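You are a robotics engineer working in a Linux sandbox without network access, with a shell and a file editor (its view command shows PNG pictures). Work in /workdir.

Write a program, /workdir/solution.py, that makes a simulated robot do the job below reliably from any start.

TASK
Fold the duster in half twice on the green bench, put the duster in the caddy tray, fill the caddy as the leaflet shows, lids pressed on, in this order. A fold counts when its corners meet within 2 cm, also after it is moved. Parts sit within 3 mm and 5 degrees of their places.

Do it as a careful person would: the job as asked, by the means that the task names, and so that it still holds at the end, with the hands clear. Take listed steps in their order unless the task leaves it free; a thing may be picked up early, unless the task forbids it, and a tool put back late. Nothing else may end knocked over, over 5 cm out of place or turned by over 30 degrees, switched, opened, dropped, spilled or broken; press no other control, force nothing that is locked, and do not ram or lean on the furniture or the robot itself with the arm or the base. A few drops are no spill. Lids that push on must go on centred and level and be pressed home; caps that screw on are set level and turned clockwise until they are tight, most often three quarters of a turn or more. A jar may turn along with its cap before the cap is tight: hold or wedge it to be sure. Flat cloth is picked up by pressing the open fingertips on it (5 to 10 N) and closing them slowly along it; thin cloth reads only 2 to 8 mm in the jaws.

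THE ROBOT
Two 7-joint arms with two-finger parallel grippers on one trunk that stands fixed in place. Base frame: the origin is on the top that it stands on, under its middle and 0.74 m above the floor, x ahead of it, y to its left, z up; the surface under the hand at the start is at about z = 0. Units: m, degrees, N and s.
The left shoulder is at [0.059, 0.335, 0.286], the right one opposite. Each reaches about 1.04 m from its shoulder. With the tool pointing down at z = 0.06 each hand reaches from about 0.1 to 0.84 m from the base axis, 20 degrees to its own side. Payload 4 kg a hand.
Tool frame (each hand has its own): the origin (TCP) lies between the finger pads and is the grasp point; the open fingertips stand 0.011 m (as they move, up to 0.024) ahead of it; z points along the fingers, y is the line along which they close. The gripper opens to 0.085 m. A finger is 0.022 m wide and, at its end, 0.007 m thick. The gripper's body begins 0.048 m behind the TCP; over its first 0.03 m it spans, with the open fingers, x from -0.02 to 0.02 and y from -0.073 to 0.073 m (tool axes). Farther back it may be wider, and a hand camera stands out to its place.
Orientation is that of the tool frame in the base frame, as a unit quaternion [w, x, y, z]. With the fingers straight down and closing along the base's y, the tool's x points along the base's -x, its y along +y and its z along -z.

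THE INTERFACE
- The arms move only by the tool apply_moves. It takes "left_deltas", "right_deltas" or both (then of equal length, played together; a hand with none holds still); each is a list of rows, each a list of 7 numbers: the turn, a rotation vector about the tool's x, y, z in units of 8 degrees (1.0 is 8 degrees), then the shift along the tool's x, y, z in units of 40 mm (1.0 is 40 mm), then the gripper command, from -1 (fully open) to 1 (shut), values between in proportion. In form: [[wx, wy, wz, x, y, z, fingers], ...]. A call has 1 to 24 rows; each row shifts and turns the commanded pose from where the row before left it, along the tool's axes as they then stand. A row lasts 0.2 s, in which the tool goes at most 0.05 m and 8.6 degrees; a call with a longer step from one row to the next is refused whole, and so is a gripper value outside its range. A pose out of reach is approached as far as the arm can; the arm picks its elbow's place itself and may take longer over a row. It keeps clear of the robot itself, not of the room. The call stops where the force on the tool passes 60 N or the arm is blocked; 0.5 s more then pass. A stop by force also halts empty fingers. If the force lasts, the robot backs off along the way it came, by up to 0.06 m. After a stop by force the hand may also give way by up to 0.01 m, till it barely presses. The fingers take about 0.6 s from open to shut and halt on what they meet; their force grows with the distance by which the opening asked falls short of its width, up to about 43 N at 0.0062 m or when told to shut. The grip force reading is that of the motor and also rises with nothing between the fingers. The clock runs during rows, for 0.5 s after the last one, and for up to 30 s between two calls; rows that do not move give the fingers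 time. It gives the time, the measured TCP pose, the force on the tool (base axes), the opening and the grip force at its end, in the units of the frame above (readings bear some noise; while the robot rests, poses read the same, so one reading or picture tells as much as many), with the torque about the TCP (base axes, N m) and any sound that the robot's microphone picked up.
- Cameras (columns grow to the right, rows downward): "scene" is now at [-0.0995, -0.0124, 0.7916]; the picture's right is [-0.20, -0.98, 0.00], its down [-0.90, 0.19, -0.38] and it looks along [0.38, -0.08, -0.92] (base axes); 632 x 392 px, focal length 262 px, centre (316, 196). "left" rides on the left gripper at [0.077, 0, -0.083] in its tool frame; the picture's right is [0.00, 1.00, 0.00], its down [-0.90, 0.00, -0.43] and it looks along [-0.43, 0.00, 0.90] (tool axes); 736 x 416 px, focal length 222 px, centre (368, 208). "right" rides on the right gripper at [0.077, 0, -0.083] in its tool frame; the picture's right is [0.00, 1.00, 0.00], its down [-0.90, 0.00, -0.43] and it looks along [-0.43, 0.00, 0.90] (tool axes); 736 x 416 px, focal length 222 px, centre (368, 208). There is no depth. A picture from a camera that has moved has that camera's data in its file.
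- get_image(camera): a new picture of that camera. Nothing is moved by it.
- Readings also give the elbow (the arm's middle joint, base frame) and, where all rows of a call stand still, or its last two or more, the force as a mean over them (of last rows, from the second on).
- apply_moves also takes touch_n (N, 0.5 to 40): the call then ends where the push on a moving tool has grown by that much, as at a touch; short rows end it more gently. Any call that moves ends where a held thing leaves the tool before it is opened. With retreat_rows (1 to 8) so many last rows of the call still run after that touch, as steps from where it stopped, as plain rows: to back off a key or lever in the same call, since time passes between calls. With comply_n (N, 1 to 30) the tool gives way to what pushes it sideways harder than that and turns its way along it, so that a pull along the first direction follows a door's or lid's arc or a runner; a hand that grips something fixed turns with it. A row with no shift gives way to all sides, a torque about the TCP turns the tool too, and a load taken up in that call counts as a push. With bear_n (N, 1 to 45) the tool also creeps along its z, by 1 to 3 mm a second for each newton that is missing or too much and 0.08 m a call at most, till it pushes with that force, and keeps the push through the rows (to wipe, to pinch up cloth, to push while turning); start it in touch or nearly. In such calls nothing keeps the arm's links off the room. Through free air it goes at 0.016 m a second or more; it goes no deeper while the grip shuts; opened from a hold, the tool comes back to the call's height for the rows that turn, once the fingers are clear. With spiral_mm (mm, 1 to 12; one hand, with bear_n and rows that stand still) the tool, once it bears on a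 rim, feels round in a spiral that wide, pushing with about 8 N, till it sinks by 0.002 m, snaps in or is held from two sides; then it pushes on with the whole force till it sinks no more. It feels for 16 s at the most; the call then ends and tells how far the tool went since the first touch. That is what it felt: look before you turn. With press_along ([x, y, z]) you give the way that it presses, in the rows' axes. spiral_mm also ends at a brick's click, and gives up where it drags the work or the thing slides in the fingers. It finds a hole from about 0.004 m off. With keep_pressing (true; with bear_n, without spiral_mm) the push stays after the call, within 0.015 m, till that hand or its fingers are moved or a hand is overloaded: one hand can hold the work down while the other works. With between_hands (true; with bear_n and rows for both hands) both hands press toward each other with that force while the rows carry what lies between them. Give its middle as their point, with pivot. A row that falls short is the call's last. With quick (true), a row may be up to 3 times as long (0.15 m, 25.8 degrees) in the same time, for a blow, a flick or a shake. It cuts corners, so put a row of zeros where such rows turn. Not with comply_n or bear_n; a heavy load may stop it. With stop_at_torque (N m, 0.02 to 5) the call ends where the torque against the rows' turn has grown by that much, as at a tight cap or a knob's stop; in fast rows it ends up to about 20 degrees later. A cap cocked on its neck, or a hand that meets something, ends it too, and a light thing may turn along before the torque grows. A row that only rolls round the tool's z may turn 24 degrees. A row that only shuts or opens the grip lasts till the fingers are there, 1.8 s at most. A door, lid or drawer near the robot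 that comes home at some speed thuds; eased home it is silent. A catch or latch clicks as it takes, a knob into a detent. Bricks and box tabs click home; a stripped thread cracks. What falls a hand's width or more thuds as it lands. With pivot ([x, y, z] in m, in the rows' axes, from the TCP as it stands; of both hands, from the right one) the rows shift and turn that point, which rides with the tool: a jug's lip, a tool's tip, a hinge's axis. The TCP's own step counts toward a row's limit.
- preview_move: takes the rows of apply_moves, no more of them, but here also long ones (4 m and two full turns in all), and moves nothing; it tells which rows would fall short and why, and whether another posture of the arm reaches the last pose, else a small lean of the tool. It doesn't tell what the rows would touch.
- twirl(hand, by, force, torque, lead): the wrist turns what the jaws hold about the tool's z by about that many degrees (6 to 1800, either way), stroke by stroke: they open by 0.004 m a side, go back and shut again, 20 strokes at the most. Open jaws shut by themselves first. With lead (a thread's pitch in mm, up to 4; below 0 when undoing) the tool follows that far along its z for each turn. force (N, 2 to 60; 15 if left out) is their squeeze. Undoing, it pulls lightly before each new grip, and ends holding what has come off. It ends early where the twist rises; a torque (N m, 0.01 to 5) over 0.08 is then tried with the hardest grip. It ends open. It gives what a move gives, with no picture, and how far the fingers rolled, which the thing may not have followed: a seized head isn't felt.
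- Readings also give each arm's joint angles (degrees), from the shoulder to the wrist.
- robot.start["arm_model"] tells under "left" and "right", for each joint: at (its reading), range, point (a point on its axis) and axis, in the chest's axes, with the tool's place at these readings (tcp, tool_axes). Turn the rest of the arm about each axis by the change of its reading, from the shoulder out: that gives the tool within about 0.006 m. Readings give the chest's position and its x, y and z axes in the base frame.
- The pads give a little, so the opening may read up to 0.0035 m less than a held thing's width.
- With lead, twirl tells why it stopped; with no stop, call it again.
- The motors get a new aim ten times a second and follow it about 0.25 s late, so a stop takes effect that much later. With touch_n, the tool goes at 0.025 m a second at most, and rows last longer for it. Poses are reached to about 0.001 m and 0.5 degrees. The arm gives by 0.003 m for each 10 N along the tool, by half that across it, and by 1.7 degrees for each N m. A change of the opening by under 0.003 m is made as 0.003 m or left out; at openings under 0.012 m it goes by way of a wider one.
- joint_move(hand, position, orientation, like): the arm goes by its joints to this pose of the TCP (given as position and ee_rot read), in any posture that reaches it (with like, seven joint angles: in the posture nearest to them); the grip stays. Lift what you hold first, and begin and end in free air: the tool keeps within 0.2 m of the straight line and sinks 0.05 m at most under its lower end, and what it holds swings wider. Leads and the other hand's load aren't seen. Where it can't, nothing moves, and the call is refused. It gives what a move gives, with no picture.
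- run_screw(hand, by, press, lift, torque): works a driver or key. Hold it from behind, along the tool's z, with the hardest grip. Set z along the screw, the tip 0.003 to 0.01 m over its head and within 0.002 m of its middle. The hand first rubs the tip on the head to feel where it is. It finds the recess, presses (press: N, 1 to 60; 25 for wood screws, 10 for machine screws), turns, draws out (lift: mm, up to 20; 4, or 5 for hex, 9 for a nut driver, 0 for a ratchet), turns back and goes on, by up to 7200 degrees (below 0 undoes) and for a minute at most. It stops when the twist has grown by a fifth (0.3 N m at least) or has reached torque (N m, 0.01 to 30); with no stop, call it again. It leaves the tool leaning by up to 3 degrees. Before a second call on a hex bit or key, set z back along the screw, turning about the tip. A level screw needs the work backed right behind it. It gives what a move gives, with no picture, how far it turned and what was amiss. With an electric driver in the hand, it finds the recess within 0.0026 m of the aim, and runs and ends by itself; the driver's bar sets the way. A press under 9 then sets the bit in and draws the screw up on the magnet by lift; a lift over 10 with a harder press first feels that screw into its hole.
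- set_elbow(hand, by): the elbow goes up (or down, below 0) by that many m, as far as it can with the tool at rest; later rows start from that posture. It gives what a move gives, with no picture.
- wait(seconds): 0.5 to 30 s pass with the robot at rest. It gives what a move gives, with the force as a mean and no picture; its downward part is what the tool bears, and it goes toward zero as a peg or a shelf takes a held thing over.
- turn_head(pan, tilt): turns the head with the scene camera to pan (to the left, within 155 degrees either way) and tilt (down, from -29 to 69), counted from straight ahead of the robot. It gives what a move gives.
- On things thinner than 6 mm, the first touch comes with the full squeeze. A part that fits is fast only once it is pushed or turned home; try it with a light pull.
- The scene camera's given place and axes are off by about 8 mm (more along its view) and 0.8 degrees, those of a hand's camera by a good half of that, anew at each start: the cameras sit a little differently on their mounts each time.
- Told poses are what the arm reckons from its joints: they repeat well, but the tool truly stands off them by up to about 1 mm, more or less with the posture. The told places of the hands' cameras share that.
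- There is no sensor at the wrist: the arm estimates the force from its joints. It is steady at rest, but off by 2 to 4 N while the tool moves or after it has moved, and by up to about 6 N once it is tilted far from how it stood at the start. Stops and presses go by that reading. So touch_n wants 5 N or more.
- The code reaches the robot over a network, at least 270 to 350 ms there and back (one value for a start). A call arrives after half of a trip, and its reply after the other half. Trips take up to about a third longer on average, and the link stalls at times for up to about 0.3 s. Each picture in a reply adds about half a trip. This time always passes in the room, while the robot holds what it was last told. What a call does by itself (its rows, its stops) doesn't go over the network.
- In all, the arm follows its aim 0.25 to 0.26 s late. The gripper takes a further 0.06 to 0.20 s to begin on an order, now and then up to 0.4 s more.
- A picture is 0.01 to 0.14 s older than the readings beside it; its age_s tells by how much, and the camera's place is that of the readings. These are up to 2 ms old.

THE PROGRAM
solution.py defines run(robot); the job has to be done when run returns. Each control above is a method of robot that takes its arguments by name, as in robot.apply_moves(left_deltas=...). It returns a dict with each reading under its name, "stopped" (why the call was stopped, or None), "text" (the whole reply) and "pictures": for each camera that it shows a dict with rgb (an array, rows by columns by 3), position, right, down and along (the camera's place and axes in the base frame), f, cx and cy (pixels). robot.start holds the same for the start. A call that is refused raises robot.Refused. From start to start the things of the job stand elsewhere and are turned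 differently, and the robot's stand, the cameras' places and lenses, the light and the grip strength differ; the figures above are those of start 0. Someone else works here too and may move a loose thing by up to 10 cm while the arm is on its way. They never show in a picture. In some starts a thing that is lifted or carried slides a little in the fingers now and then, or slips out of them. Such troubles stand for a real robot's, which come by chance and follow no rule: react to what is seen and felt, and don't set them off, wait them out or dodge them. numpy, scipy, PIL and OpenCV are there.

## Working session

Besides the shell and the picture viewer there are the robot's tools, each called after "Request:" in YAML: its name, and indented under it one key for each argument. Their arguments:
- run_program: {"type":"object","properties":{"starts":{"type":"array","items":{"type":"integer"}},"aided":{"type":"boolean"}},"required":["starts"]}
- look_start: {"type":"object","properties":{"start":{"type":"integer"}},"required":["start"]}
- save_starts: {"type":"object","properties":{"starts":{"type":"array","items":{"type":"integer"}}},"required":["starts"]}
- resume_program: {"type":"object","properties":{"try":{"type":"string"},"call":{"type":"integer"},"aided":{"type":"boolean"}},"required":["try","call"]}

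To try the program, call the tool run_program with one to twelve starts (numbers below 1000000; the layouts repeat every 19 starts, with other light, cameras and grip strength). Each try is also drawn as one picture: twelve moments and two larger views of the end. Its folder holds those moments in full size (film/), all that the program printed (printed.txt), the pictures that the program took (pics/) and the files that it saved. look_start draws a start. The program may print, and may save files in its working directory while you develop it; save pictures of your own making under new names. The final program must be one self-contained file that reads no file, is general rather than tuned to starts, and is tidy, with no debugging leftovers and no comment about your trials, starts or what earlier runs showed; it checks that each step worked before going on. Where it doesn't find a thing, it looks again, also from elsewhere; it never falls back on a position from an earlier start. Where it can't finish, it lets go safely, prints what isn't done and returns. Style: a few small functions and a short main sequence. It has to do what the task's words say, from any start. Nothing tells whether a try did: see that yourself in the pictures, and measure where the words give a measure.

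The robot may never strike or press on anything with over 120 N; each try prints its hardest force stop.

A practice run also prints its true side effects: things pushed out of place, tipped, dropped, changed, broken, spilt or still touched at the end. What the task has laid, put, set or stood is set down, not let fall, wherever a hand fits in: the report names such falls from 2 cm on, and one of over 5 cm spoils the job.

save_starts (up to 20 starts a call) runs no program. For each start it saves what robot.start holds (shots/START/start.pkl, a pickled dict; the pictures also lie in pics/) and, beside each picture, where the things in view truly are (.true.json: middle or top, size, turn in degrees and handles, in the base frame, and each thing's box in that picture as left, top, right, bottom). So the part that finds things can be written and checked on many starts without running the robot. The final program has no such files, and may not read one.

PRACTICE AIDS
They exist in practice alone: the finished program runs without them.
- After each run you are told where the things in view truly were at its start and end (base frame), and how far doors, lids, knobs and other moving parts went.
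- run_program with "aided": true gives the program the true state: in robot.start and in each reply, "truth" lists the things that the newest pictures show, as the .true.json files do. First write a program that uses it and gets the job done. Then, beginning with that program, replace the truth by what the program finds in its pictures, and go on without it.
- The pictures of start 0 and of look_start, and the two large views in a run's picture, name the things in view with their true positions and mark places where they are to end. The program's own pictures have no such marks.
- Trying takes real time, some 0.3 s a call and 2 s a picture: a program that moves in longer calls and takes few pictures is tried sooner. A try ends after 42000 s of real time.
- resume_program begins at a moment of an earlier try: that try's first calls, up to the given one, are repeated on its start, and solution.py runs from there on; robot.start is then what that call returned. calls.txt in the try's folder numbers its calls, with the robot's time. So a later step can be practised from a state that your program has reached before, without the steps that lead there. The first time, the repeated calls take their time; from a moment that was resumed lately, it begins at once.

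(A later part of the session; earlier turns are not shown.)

Request:
run_program:
  starts: [266,268,269,272,275,276,278,279,280,281,282,284]
  aided: true

```text
start 266: the program ran to its end; ended at 1264 s after 575 calls; force stops 0; side effects: none; picture: runs/036_start266/film.png
truly, at the start (base frame, m): duster middle [0.365, 0.42, 0.017], its own corners [[0.29, 0.347, 0.012], [0.268, 0.432, 0.014], [0.429, 0.43, 0.001], [0.409, 0.327, 0.001]], 25% lying open; green bench top [0.375, -0.085, 0.0], turned 90.0 degrees; caddy tray top [0.415, -0.028, 0.018], turned 90.0 degrees; small oil bottle middle [0.147, -0.386, 0.015], turned -90.0 degrees; small cleaner bottle middle [0.269, -0.431, 0.015], turned 180.0 degrees; small cream bottle middle [0.278, -0.203, 0.053], turned 119.0 degrees; polish tin middle [0.195, 0.052, 0.022], turned -177.0 degrees; polish tin middle [0.272, -0.048, 0.026], turned 83.0 degrees; shine brush middle [0.187, -0.301, 0.023], turned 127.0 degrees; polish knob middle [0.357, -0.447, 0.014], turned -37.0 degrees; polish lid middle [0.466, -0.357, 0.017], turned 21.0 degrees; polish lid middle [0.201, -0.122, 0.016], turned -10.0 degrees; care caddy middle [0.415, -0.107, 0.026], turned -90.0 degrees; caddy board middle [0.365, -0.155, 0.006], turned -90.0 degrees; caddy leaflet middle [0.664, -0.065, 0.133], turned -93.0 degrees
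truly, at the end (base frame, m): duster middle [0.416, -0.018, 0.021], its own corners [[0.352, 0.056, 0.025], [0.36, 0.063, 0.019], [0.348, 0.058, 0.02], [0.349, 0.056, 0.024]], 27% lying open; green bench top [0.375, -0.085, 0.0], turned 90.0 degrees; caddy tray top [0.416, -0.029, 0.018], turned 90.0 degrees; small oil bottle middle [0.485, -0.163, 0.059], turned -78.0 degrees; small cleaner bottle middle [0.486, -0.211, 0.059], turned 159.0 degrees; small cream bottle middle [0.485, -0.259, 0.059], turned 140.0 degrees; polish tin middle [0.419, -0.171, 0.032], turned 156.0 degrees; polish tin middle [0.418, -0.25, 0.032], turned 79.0 degrees; shine brush middle [0.35, -0.186, 0.034], turned 90.0 degrees; polish knob middle [0.349, -0.259, 0.041], turned 81.0 degrees; polish lid middle [0.419, -0.171, 0.042], turned 21.0 degrees; polish lid middle [0.418, -0.25, 0.042], turned -9.0 degrees; caddy board middle [0.365, -0.155, 0.006], turned -90.0 degrees; care caddy middle [0.416, -0.108, 0.026], turned -90.0 degrees; leather coin purse middle [0.405, 0.596, 0.008], turned -4.0 degrees; balm tin middle [0.275, 0.596, 0.008], turned -85.0 degrees
truly, parts that move: brown mailer right inner wall turns from 90 (shut) to 0 (open) degrees: 0 at the start, 0 to 0 on the way, 0 at the end; brown mailer right wall top turns from 90 (shut) to 0 (open) degrees: 0 at the start, 0 to 0 on the way, 0 at the end; brown mailer right lid wing turns from 90 (shut) to 0 (open) degrees: 0 at the start, 0 to 0 on the way, 0 at the end
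black tin: stopped in row 5 (right hand): the held thing left the tool; the commanded pose is now the measured one; trying again
oil bottle: stopped in row 6 (right hand): the held thing left the tool; the commanded pose is now the measured one; trying again
The duster lies folded in the tray and the caddy is filled.

start 268: the program ran to its end; ended at 839 s after 355 calls; force stops 0; side effects: none; picture: runs/036_start268/film.png
truly, at the start (base frame, m): duster middle [0.385, 0.302, 0.017], its own corners [[0.294, 0.245, 0.001], [0.292, 0.323, 0.018], [0.478, 0.327, 0.001], [0.452, 0.223, 0.001]], 25% lying open; green bench top [0.375, -0.185, 0.0], turned 90.0 degrees; caddy tray top [0.415, -0.128, 0.018], turned 90.0 degrees; small oil bottle middle [0.335, -0.545, 0.015], turned -1.0 degrees; small cleaner bottle middle [0.305, -0.423, 0.053], turned 77.0 degrees; small cream bottle middle [0.383, -0.432, 0.053], turned -52.0 degrees; polish tin middle [0.213, -0.021, 0.026], turned -177.0 degrees; polish tin middle [0.192, -0.111, 0.021], turned 115.0 degrees; shine brush middle [0.234, -0.507, 0.023], turned 149.0 degrees; polish knob middle [0.413, -0.547, 0.014], turned -157.0 degrees; polish lid middle [0.26, -0.311, 0.017], turned -22.0 degrees; polish lid middle [0.225, -0.192, 0.017], turned -95.0 degrees; care caddy middle [0.415, -0.207, 0.026], turned -90.0 degrees; caddy board middle [0.365, -0.255, 0.006], turned -90.0 degrees; caddy leaflet middle [0.648, -0.245, 0.133], turned -89.0 degrees
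truly, at the end (base frame, m): duster middle [0.416, -0.123, 0.021], its own corners [[0.351, -0.049, 0.024], [0.358, -0.043, 0.019], [0.351, -0.045, 0.019], [0.35, -0.048, 0.023]], 27% lying open; green bench top [0.375, -0.185, 0.0], turned 90.0 degrees; caddy tray top [0.415, -0.128, 0.018], turned 90.0 degrees; small oil bottle middle [0.335, -0.545, 0.015], turned -1.0 degrees; small cleaner bottle middle [0.305, -0.423, 0.053], turned 77.0 degrees; small cream bottle middle [0.383, -0.432, 0.053], turned -52.0 degrees; polish tin middle [0.418, -0.27, 0.032], turned -146.0 degrees; polish tin middle [0.418, -0.349, 0.032], turned 119.0 degrees; shine brush middle [0.234, -0.507, 0.023], turned 149.0 degrees; polish knob middle [0.413, -0.547, 0.014], turned -157.0 degrees; polish lid middle [0.418, -0.27, 0.042], turned -11.0 degrees; polish lid middle [0.418, -0.349, 0.042], turned -103.0 degrees; caddy board middle [0.365, -0.255, 0.006], turned -90.0 degrees; care caddy middle [0.415, -0.207, 0.026], turned -90.0 degrees; leather coin purse middle [0.405, 0.496, 0.008], turned -4.0 degrees; caddy leaflet middle [0.648, -0.245, 0.133], turned -89.0 degrees
truly, parts that move: brown mailer right inner wall turns from 90 (shut) to 0 (open) degrees: 0 at the start, 0 to 0 on the way, 0 at the end; brown mailer right wall top turns from 90 (shut) to 0 (open) degrees: 0 at the start, 0 to 0 on the way, 0 at the end; brown mailer right outer wall turns from 90 (shut) to 0 (open) degrees: -0 at the start, -0 to -0 on the way, -0 at the end
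brown tin: the brown tin is not where it should be; trying again
oil bottle: no way to take the oil bottle; trying again
oil bottle: no way to take the oil bottle; trying again
oil bottle: no way to take the oil bottle; trying again
oil bottle: no way to take the oil bottle; trying again
oil bottle: no way to take the oil bottle; trying again
oil bottle: no way to take the oil bottle; trying again
Not done: fill the caddy (the oil bottle is not in its place).

start 269: the program ran to its end; ended at 918 s after 402 calls; force stops 0; side effects: none; picture: runs/036_start269/film.png
truly, at the start (base frame, m): duster middle [0.337, 0.361, 0.019], its own corners [[0.265, 0.293, 0.001], [0.25, 0.381, 0.011], [0.421, 0.375, 0.001], [0.403, 0.288, 0.001]], 23% lying open; green bench top [0.325, -0.135, 0.0], turned 90.0 degrees; caddy tray top [0.365, -0.078, 0.018], turned 90.0 degrees; small oil bottle middle [0.47, -0.489, 0.015], turned 2.0 degrees; small cleaner bottle middle [0.212, -0.481, 0.015], turned 0.0 degrees; small cream bottle middle [0.443, -0.368, 0.053], turned 72.0 degrees; polish tin middle [0.2, -0.01, 0.026], turned -90.0 degrees; polish tin middle [0.171, -0.096, 0.026], turned 12.0 degrees; shine brush middle [0.178, -0.351, 0.028], turned -77.0 degrees; polish knob middle [0.381, -0.396, 0.035], turned -117.0 degrees; polish lid middle [0.2, -0.267, 0.017], turned 90.0 degrees; polish lid middle [0.166, -0.17, 0.017], turned 173.0 degrees; care caddy middle [0.365, -0.157, 0.026], turned -90.0 degrees; caddy leaflet middle [0.616, -0.127, 0.133], turned -89.0 degrees; caddy board middle [0.315, -0.205, 0.006], turned -90.0 degrees
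truly, at the end (base frame, m): duster middle [0.367, -0.07, 0.021], its own corners [[0.308, 0.005, 0.025], [0.313, 0.01, 0.019], [0.306, 0.011, 0.021], [0.304, 0.008, 0.023]], 27% lying open; green bench top [0.325, -0.135, 0.0], turned 90.0 degrees; caddy tray top [0.365, -0.078, 0.018], turned 90.0 degrees; small oil bottle middle [0.435, -0.212, 0.059], turned 98.0 degrees; small cleaner bottle middle [0.436, -0.259, 0.059], turned 32.0 degrees; small cream bottle middle [0.435, -0.307, 0.059], turned 87.0 degrees; polish tin middle [0.368, -0.221, 0.032], turned -69.0 degrees; polish tin middle [0.369, -0.298, 0.032], turned 19.0 degrees; shine brush middle [0.298, -0.231, 0.039], turned -91.0 degrees; polish knob middle [0.299, -0.309, 0.041], turned -126.0 degrees; polish lid middle [0.368, -0.221, 0.042], turned 99.0 degrees; polish lid middle [0.369, -0.298, 0.042], turned -172.0 degrees; caddy board middle [0.315, -0.205, 0.006], turned -90.0 degrees; care caddy middle [0.365, -0.157, 0.026], turned -90.0 degrees; leather coin purse middle [0.355, 0.546, 0.008], turned -4.0 degrees; caddy leaflet middle [0.616, -0.127, 0.133], turned -89.0 degrees
truly, parts that move: brown mailer right inner wall turns from 90 (shut) to 0 (open) degrees: 0 at the start, 0 to 0 on the way, 0 at the end; brown mailer right wall top turns from 90 (shut) to 0 (open) degrees: 0 at the start, 0 to 0 on the way, 0 at the end; brown mailer right outer wall turns from 90 (shut) to 0 (open) degrees: -0 at the start, -0 to -0 on the way, -0 at the end; brown mailer right lid wing turns from 90 (shut) to 0 (open) degrees: 0 at the start, 0 to 0 on the way, 0 at the end; brown mailer right front ear turns from 90 (shut) to 0 (open) degrees: -0 at the start, -0 to -0 on the way, -0 at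 the end
black tin: stopped in row 7 (right hand): the held thing left the tool; the commanded pose is now the measured one; trying again
The duster lies folded in the tray and the caddy is filled.

start 272: the program ran to its end; ended at 1079 s after 491 calls; force stops 0; side effects: none; picture: runs/036_start272/film.png
truly, at the start (base frame, m): duster middle [0.351, 0.312, 0.018], its own corners [[0.27, 0.253, 0.003], [0.262, 0.338, 0.017], [0.457, 0.339, 0.001], [0.426, 0.237, 0.001]], 25% lying open; green bench top [0.375, -0.185, 0.0], turned 90.0 degrees; caddy tray top [0.415, -0.128, 0.018], turned 90.0 degrees; small oil bottle middle [0.218, -0.531, 0.015], turned 0.0 degrees; small cleaner bottle middle [0.213, -0.439, 0.053], turned -131.0 degrees; small cream bottle middle [0.378, -0.417, 0.053], turned -77.0 degrees; polish tin middle [0.216, -0.031, 0.026], turned -171.0 degrees; polish tin middle [0.275, -0.105, 0.026], turned -167.0 degrees; shine brush middle [0.443, -0.52, 0.014], turned 6.0 degrees; polish knob middle [0.312, -0.48, 0.035], turned 154.0 degrees; polish lid middle [0.24, -0.338, 0.017], turned 67.0 degrees; polish lid middle [0.2, -0.24, 0.015], turned 103.0 degrees; caddy leaflet middle [0.652, -0.183, 0.133], turned -89.0 degrees; care caddy middle [0.415, -0.207, 0.026], turned -90.0 degrees; caddy board middle [0.365, -0.255, 0.006], turned -90.0 degrees
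truly, at the end (base frame, m): duster middle [0.411, -0.119, 0.022], its own corners [[0.346, -0.049, 0.025], [0.352, -0.04, 0.019], [0.343, -0.042, 0.02], [0.342, -0.046, 0.023]], 27% lying open; green bench top [0.375, -0.185, 0.0], turned 90.0 degrees; caddy tray top [0.415, -0.131, 0.018], turned 91.0 degrees; small oil bottle middle [0.486, -0.263, 0.059], turned -40.0 degrees; small cleaner bottle middle [0.486, -0.312, 0.059], turned -154.0 degrees; small cream bottle middle [0.486, -0.36, 0.059], turned -70.0 degrees; polish tin middle [0.419, -0.274, 0.032], turned -170.0 degrees; polish tin middle [0.421, -0.351, 0.032], turned -165.0 degrees; shine brush middle [0.349, -0.289, 0.034], turned -89.0 degrees; polish knob middle [0.351, -0.363, 0.041], turned 174.0 degrees; polish lid middle [0.419, -0.274, 0.042], turned 80.0 degrees; polish lid middle [0.421, -0.351, 0.042], turned 104.0 degrees; caddy board middle [0.365, -0.255, 0.006], turned -90.0 degrees; care caddy middle [0.415, -0.21, 0.026], turned -89.0 degrees; leather coin purse middle [0.405, 0.496, 0.008], turned -4.0 degrees; balm tin middle [0.275, 0.496, 0.008], turned -85.0 degrees
truly, parts that move: brown mailer right inner wall turns from 90 (shut) to 0 (open) degrees: 0 at the start, 0 to 0 on the way, 0 at the end; brown mailer right wall top turns from 90 (shut) to 0 (open) degrees: 0 at the start, 0 to 0 on the way, 0 at the end; brown mailer right outer wall turns from 90 (shut) to 0 (open) degrees: -0 at the start, -0 to -0 on the way, -0 at the end; brown mailer right lid wing turns from 90 (shut) to 0 (open) degrees: 0 at the start, 0 to 0 on the way, 0 at the end
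black tin: the black tin is not where it should be; trying again
cleaner bottle: stopped in row 8 (right hand): the held thing left the tool; the commanded pose is now the measured one; trying again
The duster lies folded in the tray and the caddy is filled.

start 275: the program ran to its end; ended at 1017 s after 521 calls; force stops 0; side effects: none; picture: runs/036_start275/film.png
truly, at the start (base frame, m): duster middle [0.386, 0.368, 0.02], its own corners [[0.314, 0.285, 0.023], [0.292, 0.362, 0.003], [0.452, 0.376, 0.001], [0.446, 0.29, 0.001]], 22% lying open; green bench top [0.325, -0.135, 0.0], turned 90.0 degrees; caddy tray top [0.365, -0.078, 0.018], turned 90.0 degrees; small oil bottle middle [0.375, -0.395, 0.053], turned -90.0 degrees; small cleaner bottle middle [0.304, -0.398, 0.053], turned 67.0 degrees; small cream bottle middle [0.252, -0.502, 0.015], turned 0.0 degrees; polish tin middle [0.163, 0.011, 0.026], turned -155.0 degrees; polish tin middle [0.192, -0.105, 0.026], turned 150.0 degrees; shine brush middle [0.139, -0.432, 0.024], turned -153.0 degrees; polish knob middle [0.451, -0.387, 0.035], turned 124.0 degrees; polish lid middle [0.2, -0.267, 0.017], turned 90.0 degrees; polish lid middle [0.2, -0.181, 0.017], turned 90.0 degrees; care caddy middle [0.365, -0.157, 0.026], turned -90.0 degrees; caddy board middle [0.315, -0.205, 0.006], turned -90.0 degrees; caddy leaflet middle [0.613, -0.191, 0.133], turned -88.0 degrees
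truly, at the end (base frame, m): duster middle [0.372, -0.07, 0.022], its own corners [[0.311, 0.005, 0.024], [0.327, 0.016, 0.024], [0.31, 0.01, 0.02], [0.308, 0.009, 0.023]], 27% lying open; green bench top [0.325, -0.135, 0.0], turned 90.0 degrees; caddy tray top [0.365, -0.078, 0.018], turned 90.0 degrees; small oil bottle middle [0.435, -0.212, 0.059], turned -80.0 degrees; small cleaner bottle middle [0.435, -0.26, 0.059], turned 73.0 degrees; small cream bottle middle [0.436, -0.308, 0.059], turned 98.0 degrees; polish tin middle [0.368, -0.222, 0.032], turned 180.0 degrees; polish tin middle [0.368, -0.3, 0.032], turned 152.0 degrees; shine brush middle [0.225, -0.576, 0.016], turned -90.0 degrees; polish knob middle [0.451, -0.387, 0.035], turned 124.0 degrees; polish lid middle [0.368, -0.222, 0.042], turned 79.0 degrees; polish lid middle [0.368, -0.3, 0.042], turned 94.0 degrees; leather coin purse middle [0.355, 0.546, 0.008], turned -4.0 degrees; balm tin middle [0.225, 0.546, 0.008], turned -85.0 degrees; caddy board middle [0.315, -0.205, 0.006], turned -90.0 degrees; care caddy middle [0.365, -0.157, 0.026], turned -90.0 degrees
truly, parts that move: brown mailer right inner wall turns from 90 (shut) to 0 (open) degrees: 0 at the start, 0 to 0 on the way, 0 at the end; brown mailer right wall top turns from 90 (shut) to 0 (open) degrees: 0 at the start, 0 to 0 on the way, 0 at the end; brown mailer right outer wall turns from 90 (shut) to 0 (open) degrees: -0 at the start, -0 to -0 on the way, -0 at the end; brown mailer right lid wing turns from 90 (shut) to 0 (open) degrees: 0 at the start, 0 to 0 on the way, 0 at the end
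Not done: fill the caddy (the brush is not in its place).

start 276: the program ran to its end; ended at 819 s after 354 calls; force stops 0; side effects: none; picture: runs/036_start276/film.png
truly, at the start (base frame, m): duster middle [0.441, 0.405, 0.019], its own corners [[0.345, 0.358, 0.005], [0.352, 0.431, 0.021], [0.513, 0.407, 0.001], [0.47, 0.313, 0.001]], 22% lying open; green bench top [0.375, -0.085, 0.0], turned 90.0 degrees; caddy tray top [0.415, -0.028, 0.018], turned 90.0 degrees; small oil bottle middle [0.475, -0.448, 0.015], turned -1.0 degrees; small cleaner bottle middle [0.471, -0.32, 0.053], turned -169.0 degrees; small cream bottle middle [0.401, -0.351, 0.053], turned 106.0 degrees; polish tin middle [0.228, 0.046, 0.026], turned 33.0 degrees; polish tin middle [0.195, -0.053, 0.022], turned -79.0 degrees; shine brush middle [0.222, -0.296, 0.028], turned 14.0 degrees; polish knob middle [0.265, -0.365, 0.035], turned 45.0 degrees; polish lid middle [0.199, -0.215, 0.015], turned -52.0 degrees; polish lid middle [0.208, -0.129, 0.017], turned -83.0 degrees; caddy leaflet middle [0.66, -0.137, 0.133], turned -85.0 degrees; care caddy middle [0.415, -0.107, 0.026], turned -90.0 degrees; caddy board middle [0.365, -0.155, 0.006], turned -90.0 degrees
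truly, at the end (base frame, m): duster middle [0.414, -0.018, 0.022], its own corners [[0.349, 0.053, 0.025], [0.355, 0.062, 0.019], [0.342, 0.053, 0.022], [0.344, 0.052, 0.024]], 27% lying open; green bench top [0.375, -0.085, 0.0], turned 90.0 degrees; caddy tray top [0.416, -0.028, 0.018], turned 90.0 degrees; small oil bottle middle [0.475, -0.448, 0.015], turned -1.0 degrees; small cleaner bottle middle [0.471, -0.32, 0.053], turned -169.0 degrees; small cream bottle middle [0.401, -0.351, 0.053], turned 106.0 degrees; polish tin middle [0.418, -0.17, 0.032], turned -9.0 degrees; polish tin middle [0.418, -0.249, 0.032], turned -75.0 degrees; shine brush middle [0.222, -0.296, 0.028], turned 14.0 degrees; polish knob middle [0.265, -0.365, 0.035], turned 45.0 degrees; polish lid middle [0.418, -0.17, 0.042], turned -52.0 degrees; polish lid middle [0.418, -0.249, 0.042], turned -80.0 degrees; caddy board middle [0.365, -0.155, 0.006], turned -90.0 degrees; care caddy middle [0.416, -0.107, 0.026], turned -90.0 degrees; leather coin purse middle [0.405, 0.596, 0.008], turned -4.0 degrees; caddy leaflet middle [0.66, -0.137, 0.133], turned -85.0 degrees
truly, parts that move: brown mailer right inner wall turns from 90 (shut) to 0 (open) degrees: 0 at the start, 0 to 0 on the way, 0 at the end; brown mailer right wall top turns from 90 (shut) to 0 (open) degrees: 0 at the start, 0 to 0 on the way, 0 at the end; brown mailer right lid wing turns from 90 (shut) to 0 (open) degrees: 0 at the start, 0 to 0 on the way, 0 at the end
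oil bottle: no way to take the oil bottle; trying again
oil bottle: no way to take the oil bottle; trying again
oil bottle: no way to take the oil bottle; trying again
oil bottle: no way to take the oil bottle; trying again
oil bottle: no way to take the oil bottle; trying again
oil bottle: no way to take the oil bottle; trying again
Not done: fill the caddy (the oil bottle is not in its place).

start 278: the program ran to its end; ended at 1043 s after 408 calls; force stops 0; side effects: none; picture: runs/036_start278/film.png
truly, at the start (base frame, m): duster middle [0.398, 0.289, 0.018], its own corners [[0.33, 0.22, 0.01], [0.308, 0.315, 0.005], [0.453, 0.268, 0.025], [0.455, 0.212, 0.001]], 21% lying open; green bench top [0.375, -0.185, 0.0], turned 90.0 degrees; caddy tray top [0.415, -0.128, 0.018], turned 90.0 degrees; small oil bottle middle [0.221, -0.546, 0.015], turned 180.0 degrees; small cleaner bottle middle [0.499, -0.549, 0.015], turned -180.0 degrees; small cream bottle middle [0.346, -0.538, 0.015], turned 178.0 degrees; polish tin middle [0.25, -0.06, 0.026], turned -90.0 degrees; polish tin middle [0.25, -0.145, 0.026], turned -90.0 degrees; shine brush middle [0.237, -0.427, 0.028], turned -90.0 degrees; polish knob middle [0.409, -0.53, 0.014], turned 6.0 degrees; polish lid middle [0.218, -0.314, 0.017], turned 170.0 degrees; polish lid middle [0.219, -0.219, 0.017], turned 100.0 degrees; caddy leaflet middle [0.649, -0.196, 0.133], turned -88.0 degrees; care caddy middle [0.415, -0.207, 0.026], turned -90.0 degrees; caddy board middle [0.365, -0.255, 0.006], turned -90.0 degrees
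truly, at the end (base frame, m): duster middle [0.411, -0.121, 0.022], its own corners [[0.346, -0.049, 0.024], [0.356, -0.038, 0.019], [0.336, -0.051, 0.019], [0.337, -0.055, 0.023]], 28% lying open; green bench top [0.375, -0.185, 0.0], turned 90.0 degrees; caddy tray top [0.415, -0.128, 0.018], turned 90.0 degrees; small oil bottle middle [0.267, -0.667, 0.015], turned 144.0 degrees; small cleaner bottle middle [0.499, -0.549, 0.015], turned -180.0 degrees; small cream bottle middle [0.346, -0.538, 0.015], turned 178.0 degrees; polish tin middle [0.419, -0.271, 0.032], turned -46.0 degrees; polish tin middle [0.418, -0.349, 0.032], turned -85.0 degrees; shine brush middle [0.237, -0.427, 0.028], turned -90.0 degrees; polish knob middle [0.409, -0.53, 0.014], turned 6.0 degrees; polish lid middle [0.419, -0.271, 0.042], turned 158.0 degrees; polish lid middle [0.418, -0.349, 0.042], turned 87.0 degrees; caddy board middle [0.365, -0.255, 0.006], turned -90.0 degrees; care caddy middle [0.415, -0.207, 0.026], turned -90.0 degrees; leather coin purse middle [0.405, 0.496, 0.008], turned -4.0 degrees; caddy leaflet middle [0.649, -0.196, 0.133], turned -88.0 degrees
truly, parts that move: brown mailer right inner wall turns from 90 (shut) to 0 (open) degrees: 0 at the start, 0 to 0 on the way, 0 at the end; brown mailer right outer wall turns from 90 (shut) to 0 (open) degrees: -0 at the start, -0 to -0 on the way, -0 at the end; brown mailer right wall top turns from 90 (shut) to 0 (open) degrees: 0 at the start, 0 to 0 on the way, 0 at the end; brown mailer right lid wing turns from 90 (shut) to 0 (open) degrees: 0 at the start, 0 to 0 on the way, 0 at the end
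oil bottle: stopped in row 14 (right hand): the held thing left the tool; the commanded pose is now the measured one; trying again
oil bottle: no way to take the oil bottle; trying again
oil bottle: no way to take the oil bottle; trying again
oil bottle: no way to take the oil bottle; trying again
oil bottle: no way to take the oil bottle; trying again
Not done: fill the caddy (the oil bottle is not in its place).

start 279: the program ran to its end; ended at 935 s after 435 calls; force stops 0; side effects: none; picture: runs/036_start279/film.png
truly, at the start (base frame, m): duster middle [0.453, 0.41, 0.02], its own corners [[0.364, 0.356, 0.011], [0.371, 0.443, 0.003], [0.518, 0.391, 0.001], [0.481, 0.317, 0.001]], 21% lying open; green bench top [0.375, -0.085, 0.0], turned 90.0 degrees; caddy tray top [0.415, -0.028, 0.018], turned 90.0 degrees; small oil bottle middle [0.475, -0.372, 0.053], turned 134.0 degrees; small cleaner bottle middle [0.365, -0.335, 0.053], turned 68.0 degrees; small cream bottle middle [0.164, -0.337, 0.015], turned 89.0 degrees; polish tin middle [0.271, 0.028, 0.026], turned -87.0 degrees; polish tin middle [0.195, 0.014, 0.022], turned -17.0 degrees; shine brush middle [0.276, -0.332, 0.028], turned 4.0 degrees; polish knob middle [0.318, -0.459, 0.014], turned 170.0 degrees; polish lid middle [0.25, -0.217, 0.017], turned 90.0 degrees; polish lid middle [0.215, -0.116, 0.017], turned -87.0 degrees; care caddy middle [0.415, -0.107, 0.026], turned -90.0 degrees; caddy board middle [0.365, -0.155, 0.006], turned -90.0 degrees; caddy leaflet middle [0.65, -0.174, 0.133], turned -89.0 degrees
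truly, at the end (base frame, m): duster middle [0.416, -0.022, 0.022], its own corners [[0.349, 0.051, 0.024], [0.356, 0.056, 0.019], [0.347, 0.052, 0.02], [0.345, 0.05, 0.021]], 27% lying open; green bench top [0.375, -0.085, 0.0], turned 90.0 degrees; caddy tray top [0.415, -0.028, 0.018], turned 90.0 degrees; small oil bottle middle [0.485, -0.161, 0.059], turned 142.0 degrees; small cleaner bottle middle [0.486, -0.21, 0.059], turned 120.0 degrees; small cream bottle middle [0.486, -0.257, 0.059], turned -98.0 degrees; polish tin middle [0.418, -0.17, 0.032], turned -41.0 degrees; polish tin middle [0.419, -0.249, 0.032], turned -14.0 degrees; shine brush middle [0.348, -0.185, 0.034], turned 90.0 degrees; polish knob middle [0.349, -0.258, 0.041], turned -118.0 degrees; polish lid middle [0.418, -0.17, 0.042], turned 85.0 degrees; polish lid middle [0.419, -0.249, 0.042], turned -75.0 degrees; caddy board middle [0.365, -0.155, 0.006], turned -90.0 degrees; care caddy middle [0.415, -0.107, 0.026], turned -90.0 degrees; caddy leaflet middle [0.65, -0.174, 0.133], turned -89.0 degrees; leather coin purse middle [0.405, 0.596, 0.008], turned -4.0 degrees
truly, parts that move: brown mailer right inner wall turns from 90 (shut) to 0 (open) degrees: 0 at the start, 0 to 0 on the way, 0 at the end; brown mailer right wall top turns from 90 (shut) to 0 (open) degrees: 0 at the start, 0 to 0 on the way, 0 at the end; brown mailer right outer wall turns from 90 (shut) to 0 (open) degrees: -0 at the start, -0 to -0 on the way, -0 at the end
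duster: stopped in row 6 (right hand): the held thing left the tool; the commanded pose is now the measured one; trying again
The duster lies folded in the tray and the caddy is filled.

start 280: the program ran to its end; ended at 846 s after 396 calls; force stops 0; side effects: none; picture: runs/036_start280/film.png
truly, at the start (base frame, m): duster middle [0.422, 0.318, 0.019], its own corners [[0.34, 0.262, 0.001], [0.331, 0.354, 0.009], [0.495, 0.312, 0.001], [0.468, 0.226, 0.001]], 25% lying open; green bench top [0.375, -0.185, 0.0], turned 90.0 degrees; caddy tray top [0.415, -0.128, 0.018], turned 90.0 degrees; small oil bottle middle [0.413, -0.547, 0.015], turned 0.0 degrees; small cleaner bottle middle [0.236, -0.42, 0.053], turned -17.0 degrees; small cream bottle middle [0.351, -0.425, 0.053], turned -45.0 degrees; polish tin middle [0.24, -0.041, 0.026], turned 76.0 degrees; polish tin middle [0.248, -0.127, 0.026], turned 31.0 degrees; shine brush middle [0.19, -0.473, 0.024], turned -4.0 degrees; polish knob middle [0.282, -0.546, 0.014], turned 8.0 degrees; polish lid middle [0.217, -0.323, 0.017], turned 165.0 degrees; polish lid middle [0.261, -0.221, 0.017], turned 140.0 degrees; care caddy middle [0.415, -0.207, 0.026], turned -90.0 degrees; caddy board middle [0.365, -0.255, 0.006], turned -90.0 degrees; caddy leaflet middle [0.671, -0.161, 0.133], turned -92.0 degrees
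truly, at the end (base frame, m): duster middle [0.42, -0.119, 0.022], its own corners [[0.357, -0.043, 0.025], [0.368, -0.037, 0.019], [0.358, -0.039, 0.02], [0.357, -0.042, 0.023]], 27% lying open; green bench top [0.375, -0.185, 0.0], turned 90.0 degrees; caddy tray top [0.415, -0.128, 0.018], turned 90.0 degrees; small oil bottle middle [0.485, -0.262, 0.059], turned -157.0 degrees; small cleaner bottle middle [0.485, -0.309, 0.059], turned -26.0 degrees; small cream bottle middle [0.485, -0.358, 0.059], turned -50.0 degrees; polish tin middle [0.42, -0.271, 0.032], turned 35.0 degrees; polish tin middle [0.419, -0.349, 0.032], turned 22.0 degrees; shine brush middle [0.349, -0.285, 0.034], turned 90.0 degrees; polish knob middle [0.349, -0.358, 0.041], turned 10.0 degrees; polish lid middle [0.42, -0.271, 0.042], turned 177.0 degrees; polish lid middle [0.419, -0.349, 0.042], turned 133.0 degrees; caddy board middle [0.365, -0.255, 0.006], turned -90.0 degrees; care caddy middle [0.416, -0.207, 0.026], turned -90.0 degrees; leather coin purse middle [0.405, 0.496, 0.008], turned -4.0 degrees; balm tin middle [0.275, 0.496, 0.008], turned -85.0 degrees
truly, parts that move: brown mailer right inner wall turns from 90 (shut) to 0 (open) degrees: 0 at the start, 0 to 0 on the way, 0 at the end; brown mailer right wall top turns from 90 (shut) to 0 (open) degrees: 0 at the start, 0 to 0 on the way, 0 at the end; brown mailer right lid wing turns from 90 (shut) to 0 (open) degrees: 0 at the start, 0 to 0 on the way, 0 at the end
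The duster lies folded in the tray and the caddy is filled.

start 281: the program ran to its end; ended at 1218 s after 567 calls; force stops 0; side effects: none; picture: runs/036_start281/film.png
truly, at the start (base frame, m): duster middle [0.378, 0.254, 0.018], its own corners [[0.296, 0.187, 0.016], [0.28, 0.258, 0.017], [0.452, 0.272, 0.001], [0.41, 0.158, 0.001]], 23% lying open; green bench top [0.375, -0.185, 0.0], turned 90.0 degrees; caddy tray top [0.415, -0.128, 0.018], turned 90.0 degrees; small oil bottle middle [0.379, -0.531, 0.015], turned 0.0 degrees; small cleaner bottle middle [0.29, -0.478, 0.053], turned 20.0 degrees; small cream bottle middle [0.436, -0.457, 0.053], turned -20.0 degrees; polish tin middle [0.234, -0.023, 0.026], turned 65.0 degrees; polish tin middle [0.25, -0.145, 0.026], turned -90.0 degrees; shine brush middle [0.19, -0.52, 0.014], turned 147.0 degrees; polish knob middle [0.138, -0.385, 0.014], turned -101.0 degrees; polish lid middle [0.192, -0.311, 0.013], turned -6.0 degrees; polish lid middle [0.25, -0.218, 0.017], turned -4.0 degrees; caddy leaflet middle [0.654, -0.173, 0.133], turned -89.0 degrees; care caddy middle [0.415, -0.207, 0.026], turned -90.0 degrees; caddy board middle [0.365, -0.255, 0.006], turned -90.0 degrees
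truly, at the end (base frame, m): duster middle [0.423, -0.118, 0.022], its own corners [[0.365, -0.043, 0.035], [0.377, -0.049, 0.026], [0.369, -0.039, 0.033], [0.364, -0.044, 0.033]], 26% lying open; green bench top [0.375, -0.185, 0.0], turned 90.0 degrees; caddy tray top [0.415, -0.128, 0.018], turned 90.0 degrees; small oil bottle middle [0.486, -0.263, 0.059], turned -178.0 degrees; small cleaner bottle middle [0.485, -0.31, 0.059], turned -1.0 degrees; small cream bottle middle [0.486, -0.358, 0.059], turned -26.0 degrees; polish tin middle [0.419, -0.27, 0.032], turned 69.0 degrees; polish tin middle [0.42, -0.349, 0.032], turned -89.0 degrees; shine brush middle [0.35, -0.285, 0.034], turned 90.0 degrees; polish knob middle [0.349, -0.359, 0.041], turned -34.0 degrees; polish lid middle [0.419, -0.27, 0.042], turned -11.0 degrees; polish lid middle [0.42, -0.349, 0.042], turned 7.0 degrees; caddy board middle [0.365, -0.255, 0.006], turned -90.0 degrees; care caddy middle [0.416, -0.207, 0.026], turned -90.0 degrees; leather coin purse middle [0.405, 0.496, 0.008], turned -4.0 degrees; balm tin middle [0.275, 0.496, 0.008], turned -85.0 degrees
truly, parts that move: brown mailer right outer wall turns from 90 (shut) to 0 (open) degrees: -0 at the start, -0 to -0 on the way, -0 at the end; brown mailer right inner wall turns from 90 (shut) to 0 (open) degrees: 0 at the start, 0 to 0 on the way, 0 at the end; brown mailer right wall top turns from 90 (shut) to 0 (open) degrees: 0 at the start, 0 to 0 on the way, 0 at the end; brown mailer right lid wing turns from 90 (shut) to 0 (open) degrees: 0 at the start, 0 to 0 on the way, 0 at the end; brown mailer right front ear turns from 90 (shut) to 0 (open) degrees: -0 at the start, -0 to -0 on the way, -0 at the end
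black lid: the black lid is not where it should be; trying again
brown lid: stopped in row 13 (right hand): the held thing left the tool; the commanded pose is now the measured one; trying again
knob: stopped in row 16 (right hand): the held thing left the tool; the commanded pose is now the measured one; trying again
The duster lies folded in the tray and the caddy is filled.

start 282: the program ran to its end; ended at 1753 s after 818 calls; force stops 0; side effects: none; picture: runs/036_start282/film.png
truly, at the start (base frame, m): duster middle [0.372, 0.397, 0.021], its own corners [[0.32, 0.367, 0.001], [0.292, 0.436, 0.003], [0.402, 0.368, 0.029], [0.413, 0.305, 0.001]], 20% lying open; green bench top [0.375, -0.085, 0.0], turned 90.0 degrees; caddy tray top [0.415, -0.028, 0.018], turned 90.0 degrees; small oil bottle middle [0.309, -0.325, 0.053], turned 101.0 degrees; small cleaner bottle middle [0.486, -0.442, 0.015], turned -179.0 degrees; small cream bottle middle [0.36, -0.345, 0.053], turned -90.0 degrees; polish tin middle [0.196, 0.053, 0.023], turned 125.0 degrees; polish tin middle [0.25, -0.045, 0.026], turned -90.0 degrees; shine brush middle [0.206, -0.399, 0.025], turned 26.0 degrees; polish knob middle [0.363, -0.438, 0.014], turned -10.0 degrees; polish lid middle [0.25, -0.217, 0.017], turned 90.0 degrees; polish lid middle [0.226, -0.139, 0.017], turned -116.0 degrees; care caddy middle [0.415, -0.107, 0.026], turned -90.0 degrees; caddy board middle [0.365, -0.155, 0.006], turned -90.0 degrees; caddy leaflet middle [0.663, -0.095, 0.133], turned -87.0 degrees
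truly, at the end (base frame, m): duster middle [0.414, -0.019, 0.023], its own corners [[0.36, 0.064, 0.019], [0.343, 0.049, 0.019], [0.345, 0.051, 0.024], [0.352, 0.052, 0.025]], 27% lying open; green bench top [0.375, -0.085, 0.0], turned 90.0 degrees; caddy tray top [0.416, -0.029, 0.018], turned 90.0 degrees; small oil bottle middle [0.485, -0.163, 0.059], turned 93.0 degrees; small cleaner bottle middle [0.486, -0.211, 0.059], turned -141.0 degrees; small cream bottle middle [0.485, -0.26, 0.059], turned -103.0 degrees; polish tin middle [0.419, -0.172, 0.032], turned 99.0 degrees; polish tin middle [0.419, -0.25, 0.032], turned -83.0 degrees; shine brush middle [0.35, -0.185, 0.034], turned 90.0 degrees; polish knob middle [0.349, -0.259, 0.041], turned 62.0 degrees; polish lid middle [0.419, -0.172, 0.042], turned 92.0 degrees; polish lid middle [0.419, -0.25, 0.042], turned -123.0 degrees; caddy board middle [0.365, -0.155, 0.006], turned -90.0 degrees; care caddy middle [0.416, -0.108, 0.026], turned -90.0 degrees; leather coin purse middle [0.405, 0.596, 0.008], turned -4.0 degrees; balm tin middle [0.275, 0.596, 0.008], turned -85.0 degrees
truly, parts that move: brown mailer right lid wing turns from 90 (shut) to 0 (open) degrees: 0 at the start, 0 to 0 on the way, 0 at the end; brown mailer right inner wall turns from 90 (shut) to 0 (open) degrees: 0 at the start, 0 to 0 on the way, 0 at the end; brown mailer right wall top turns from 90 (shut) to 0 (open) degrees: 0 at the start, 0 to 0 on the way, 0 at the end
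The duster lies folded in the tray and the caddy is filled.

start 284: the program ran to its end; ended at 1276 s after 613 calls; force stops 0; side effects: none; picture: runs/036_start284/film.png
truly, at the start (base frame, m): duster middle [0.341, 0.354, 0.02], its own corners [[0.29, 0.325, 0.001], [0.259, 0.388, 0.008], [0.353, 0.327, 0.05], [0.395, 0.26, 0.001]], 20% lying open; green bench top [0.375, -0.135, 0.0], turned 90.0 degrees; caddy tray top [0.415, -0.078, 0.018], turned 90.0 degrees; small oil bottle middle [0.391, -0.481, 0.015], turned 0.0 degrees; small cleaner bottle middle [0.509, -0.429, 0.053], turned -2.0 degrees; small cream bottle middle [0.413, -0.37, 0.053], turned 23.0 degrees; polish tin middle [0.219, -0.016, 0.026], turned 172.0 degrees; polish tin middle [0.211, -0.095, 0.026], turned 57.0 degrees; shine brush middle [0.2, -0.347, 0.027], turned -177.0 degrees; polish knob middle [0.297, -0.395, 0.035], turned -90.0 degrees; polish lid middle [0.25, -0.267, 0.017], turned 90.0 degrees; polish lid middle [0.207, -0.188, 0.017], turned 166.0 degrees; care caddy middle [0.415, -0.157, 0.026], turned -90.0 degrees; caddy board middle [0.365, -0.205, 0.006], turned -90.0 degrees; caddy leaflet middle [0.671, -0.203, 0.133], turned -87.0 degrees
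truly, at the end (base frame, m): duster middle [0.384, 0.303, 0.009], its own corners [[0.368, 0.157, 0.003], [0.334, 0.431, 0.001], [0.367, 0.452, 0.031], [0.32, 0.2, 0.011]], 31% lying open; green bench top [0.375, -0.135, 0.0], turned 90.0 degrees; caddy tray top [0.415, -0.078, 0.018], turned 90.0 degrees; small cream bottle middle [0.413, -0.37, 0.053], turned 23.0 degrees; polish tin middle [0.219, -0.016, 0.026], turned 172.0 degrees; polish tin middle [0.211, -0.095, 0.026], turned 57.0 degrees; shine brush middle [0.2, -0.347, 0.027], turned -177.0 degrees; polish lid middle [0.25, -0.267, 0.017], turned 90.0 degrees; polish lid middle [0.207, -0.188, 0.017], turned 166.0 degrees; leather coin purse middle [0.405, 0.546, 0.008], turned -4.0 degrees; balm tin middle [0.275, 0.546, 0.008], turned -85.0 degrees; brown mailer right inner wall middle [0.277, 0.642, 0.002], turned to 0.0 degrees (shut 90.0, open 0.0); brown mailer right wall top middle [0.277, 0.681, 0.002], turned to 0.0 degrees (shut 90.0, open 0.0); brown mailer right outer wall middle [0.277, 0.721, 0.002], turned to -0.0 degrees (shut 90.0, open 0.0); brown mailer right back ear middle [0.369, 0.736, 0.002], turned to 0.0 degrees (shut 90.0, open 0.0); care caddy middle [0.415, -0.157, 0.026], turned -90.0 degrees
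truly, parts that move: brown mailer right inner wall turns from 90 (shut) to 0 (open) degrees: 0 at the start, 0 to 0 on the way, 0 at the end; brown mailer right wall top turns from 90 (shut) to 0 (open) degrees: 0 at the start, 0 to 0 on the way, 0 at the end; brown mailer right lid wing turns from 90 (shut) to 0 (open) degrees: 0 at the start, 0 to 0 on the way, 0 at the end; brown mailer right front ear turns from 90 (shut) to 0 (open) degrees: -0 at the start, -0 to -0 on the way, -0 at the end; brown mailer right outer wall turns from 90 (shut) to 0 (open) degrees: -0 at the start, -0 to -0 on the way, -0 at the end; brown mailer right back ear turns from 90 (shut) to 0 (open) degrees: 0 at the start, 0 to 0 on the way, 0 at the end
duster: the fingers closed on nothing; trying again
Not done: fold the duster and put it in the tray, fill the caddy (the duster is not folded and in the tray).
```

```bash
cd /workdir; python3 dev/seq.py 036 | cut -c1-520; for s in 269 275; do echo == $s; awk '/cream bottle call/{p=1} p' runs/036_start$s/log.txt | cut -c1-150 | tail -22; done
```

```text
266 30:.25 d 45:.58 s14-[20,24] 70:.78 na s24+[52,68] 96:.82hhh- s22-[52,20] 123:.85hhh- na s22+[60,52] 155:.87hhh- 179:L2g[7,4] 212:L4g17 231:L4g15 !slip DONE 1263 1/0 1/0 1/0 1/0 1/0 0/0 1/0 1/0 1/0 gap 14 [0,90,-5]
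268 32:.25 d 48:.58 S-[29,26] 74:.84hhhh 98:L2g[2,4] 131:L4g12 150:L4g10 !brown tin is not !way to take the !oil bottle is not
269 34:.23 d 48:.54 S-[24,56] 73:.86hhhh 104:L2g[19,3] 138:L4g16 159:L4g9 !slip DONE 917 2/0 1/0 1/0 0/0 0/0 1/0 1/0 7/8 0/0 gap 10 [2,87,-5]
272 31:.25 d 46:.55 S-[44,56] 72:.85-hhh S+[44,24] 96:.83-hhh s21-[24,72] 123:.84hhh d 138:.97hhh d 153:.96hhh 177:L2g[5,3] 210:L4g14 229:L4g12 !black tin is not !slip DONE 1079 3/0 1/0 3/0 1/0 2/0 1/0 1/0 1/0 2/0 gap 12 [-4,91,-4]
275 35:.22 d 50:.49 S-[40,24] 75:.88hhhh 105:L2g[5,4] 138:L4g23 158:L4g20 !brush is not in
276 32:.22 d 47:.54 S-[51,65] 72:.91hhhh 96:L2g[4,6] 129:L4g17 148:L4g16 !way to take the !oil bottle is not
278 35:.21 d 50:.45 s16-[41,41] 76:.81hh-- d 91:.92hhh- S+[23,29] 115:.86hhhh 139:L2g[10,7] regripl 180:L4g27 199:L4g26 !slip !way to take the !oil bottle is not
279 32:.21 d 46:.51 S-[71,61] !slip 69:.49 d 84:.96hh-h s22-[24,24] 111:.82hhhh 135:L2g[5,4] 168:L4g15 187:L4g13 DONE 934 1/0 1/0 1/0 1/0 1/0 1/0 1/0 1/0 1/0 gap 13 [1,85,-4]
280 32:.25 d 47:.54 S-[24,33] 72:.86hhhh 96:L2g[4,5] 129:L4g16 148:L4g14 DONE 845 1/0 1/0 0/0 1/0 1/0 1/0 1/0 1/0 1/0 gap 14 [4,88,-4]
281 30:.23 d 45:.59 S-[28,36] 71:.82hhh S+[24,36] 95:.81hhh s22-[20,24] 121:.84hhh S+[24,44] 146:.8 s19-[24,24] 171:.9hhh- S+[32,36] 196:.82hhh 220:L2g[14,6] 253:L4g25 272:L4g16 !black lid is not !slip DONE 1218 1/0 1/0 1/0 1/0 1/0 1/0 0/0 1/0 1/0 gap 16 [7,89,-4]
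282 30:.2 d 45:.24 d 60:.41 s9-[67,19] 88:.48 S+[26,26] 114:.81hhhh S-[26,26] 138:.82hhhh 164:L2g[7,7] 197:L4g16 216:g27 H[58] 232:.27 H[61] 248:.39 d 263:.68 s9+[70,26] 290:.6 s14-[32,19] 317:.79 s22+[19,77] 343:.9hh s21-[80,102] 369:.84hh d 384:.93hh s19+[19,67] 410:.85h- s20-[19,45] 437:.85hhh d 452:.97hhh s22+[19,51] 478:.8 502:L2g[34,3] 535:L4g27 554:L4g23 DONE 1752 1/0 1/0 0/0 0/0 1/0 0/0 1/0 1/0 1/0 gap 23 [-2,89,-3]
284 32:.2 d 47:.39 s8-[53,59] 74:.46 d 89:.54 s8-[21,112] 117:.49 s11-[80,63] 144:.47 H[24] 160:.28 d 175:.34 d 190:.35 d 205:.38 H[63] 221:.39 d 236:.42 s8+[28,38] 263:.46 H[59] 279:.31 d 294:.4 d 309:.57 d 324:.58 s9+[59,24] 353:.54 !empty 368:.55 d 384:.75 d 399:.86hh s21-[28,56] 426:.8 s23+[63,24] 451:.89hhh s23-[24,24] 477:.8 d 492:.86hhh 516:.53 d 531:.51 S-[32,32] 555:.39 d 570:.44 na d 588:.48 nh s20-[32,66] !duster is not folded
== 269
[ 1492]   caddy [-0.1, 0.6, 0.1] [102.0, 129.0]
[ 1500]   touched True [0.5, 0.0, 1.5] [-0.8, -1.4, -2.2]
[ 1505]   look 368 q 0.42 d [0.5, -0.2, 1.8] ang 1.5 true-est [-0.2, 0.8, -1.8] tilt 0
[ 1506] brush call 368 t 854.2 home True tilt 0 pitch [45, 45] swings 0
[ 1510]   look 371 q 0.42 d [-0.7, 0.3, 0.0] ang 0.0 true-est [-0.1, -0.5, 0.7] tilt 0
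[ 1515]   gripped 0.0001 32.7
[ 1520]   inhand 376 [1.0, 0.1, -2.8] 0.2 [[54.0, 69.0]]
[ 1520]   held 376 q 0 d [-0.0, -2.7, 1.3] ang 0.2 true-est [0.1, 2.1, -1.2] tilt 0
[ 1520]   caddy [0.0, 0.5, 2.4] [55.0, 102.0]
[ 1526]   touched True [0.2, 0.1, 10.5] [0.3, 0.0, -0.8]
[ 1536]   call 381 stopped in row 4 (right hand): it sank and bears again, or is held from two sides; the commanded pose is now the measured one
[ 1536]   SPIRAL [-0.9, -1.0, 4.9] [0.4, -0.6, -0.6]
[ 1542]   look 384 q 0.21 d [-1.0, 0.5, 4.1] ang 2.7 true-est [0.2, 3.1, 1.6] tilt 8
[ 1544] knob call 384 t 885.2 home True tilt 0 pitch [15, 15] swings 0
[ 1550]   look 387 q 0.47 d [-0.7, 0.2, 0.0] ang 0.0 true-est [0.5, -0.3, -0.0] tilt 0
[ 1556]   gripped 0.0004 32.6
[ 1562]   inhand 392 [1.5, 0.3, -2.9] -2.0 [[40.0, 66.0]]
[ 1562]   held 392 q 0 d [0.8, -2.0, 2.4] ang 2.0 true-est [-0.7, 1.2, -2.5] tilt 2
[ 1562]   caddy [-0.3, -0.3, 1.1] [63.0, 77.0]
[ 1572]   touched True [0.6, 0.1, 2.5] [0.3, -1.2, -2.4]
[ 1577]   look 399 q 0.37 d [-1.1, 1.1, 2.3] ang 3.8 true-est [1.2, -1.1, -2.3] tilt 0
[ 1580] DONE 917 2/0 1/0 1/0 0/0 0/0 1/0 1/0 7/8 0/0 gap 10 [2,87,-5]
== 275
[ 1556] brush call 472 t 947.3 home False tilt 0 pitch [0, 0] swings 0
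[ 1560]   look 475 q 0.47 d [-0.0, 0.0, 0.0] ang 0.0 true-est [0.3, -0.5, 0.7] tilt 0
[ 1565]   gripped 0.0 28.0
[ 1567]   inhand 480 [0.1, 0.1, -1.6] 0.7 [[51.0, 87.0]]
[ 1567]   held 480 q 0 d [-0.1, -0.1, 1.6] ang 0.7 true-est [0.0, 0.2, -0.9] tilt 0
[ 1575]   touched True [0.3, 0.3, 1.2] [0.2, -0.3, -1.0]
[ 1579]   look 487 q 0.45 d [0.7, 0.2, 0.9] ang 1.6 true-est [-0.3, -0.3, -0.1] tilt 0
[ 1580] brush call 487 t 968.4 home False tilt 0 pitch [0, 0] swings 0
[ 1584]   look 490 q 0.45 d [0.4, 0.1, 0.0] ang 0.0 true-est [-0.7, -0.4, 0.7] tilt 0
[ 1590]   gripped 0.0 28.5
[ 1592]   inhand 495 [0.5, 0.1, -1.8] 1.1 [[51.0, 87.0]]
[ 1592]   held 495 q 0 d [-0.1, -0.5, 1.8] ang 1.1 true-est [0.1, 0.1, -2.2] tilt 0
[ 1599]   touched True [-0.2, 0.7, 2.4] [-1.2, 0.4, 0.0]
[ 1603]   look 502 q 0.5 d [-0.1, 1.0, 1.7] ang 1.5 true-est [0.5, -0.1, -0.9] tilt 0
[ 1605] brush call 502 t 989.5 home False tilt 0 pitch [0, 0] swings 0
[ 1608]   look 505 q 0.47 d [0.8, 0.2, 0.0] ang 0.0 true-est [-0.3, -0.3, 0.7] tilt 0
[ 1612]   gripped 0.0 28.7
[ 1614]   inhand 510 [0.7, 0.0, -1.8] 1.7 [[54.0, 88.0]]
[ 1614]   held 510 q 0 d [-0.0, -0.7, 1.8] ang 1.7 true-est [0.6, 1.0, -1.2] tilt 0
[ 1620]   touched True [0.2, 0.0, 2.8] [0.0, 0.7, 1.2]
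[ 1623]   look 517 q 0.46 d [0.1, 0.3, 1.0] ang 1.6 true-est [0.3, 0.6, -0.3] tilt 0
[ 1623] END the brush is not in its place
```

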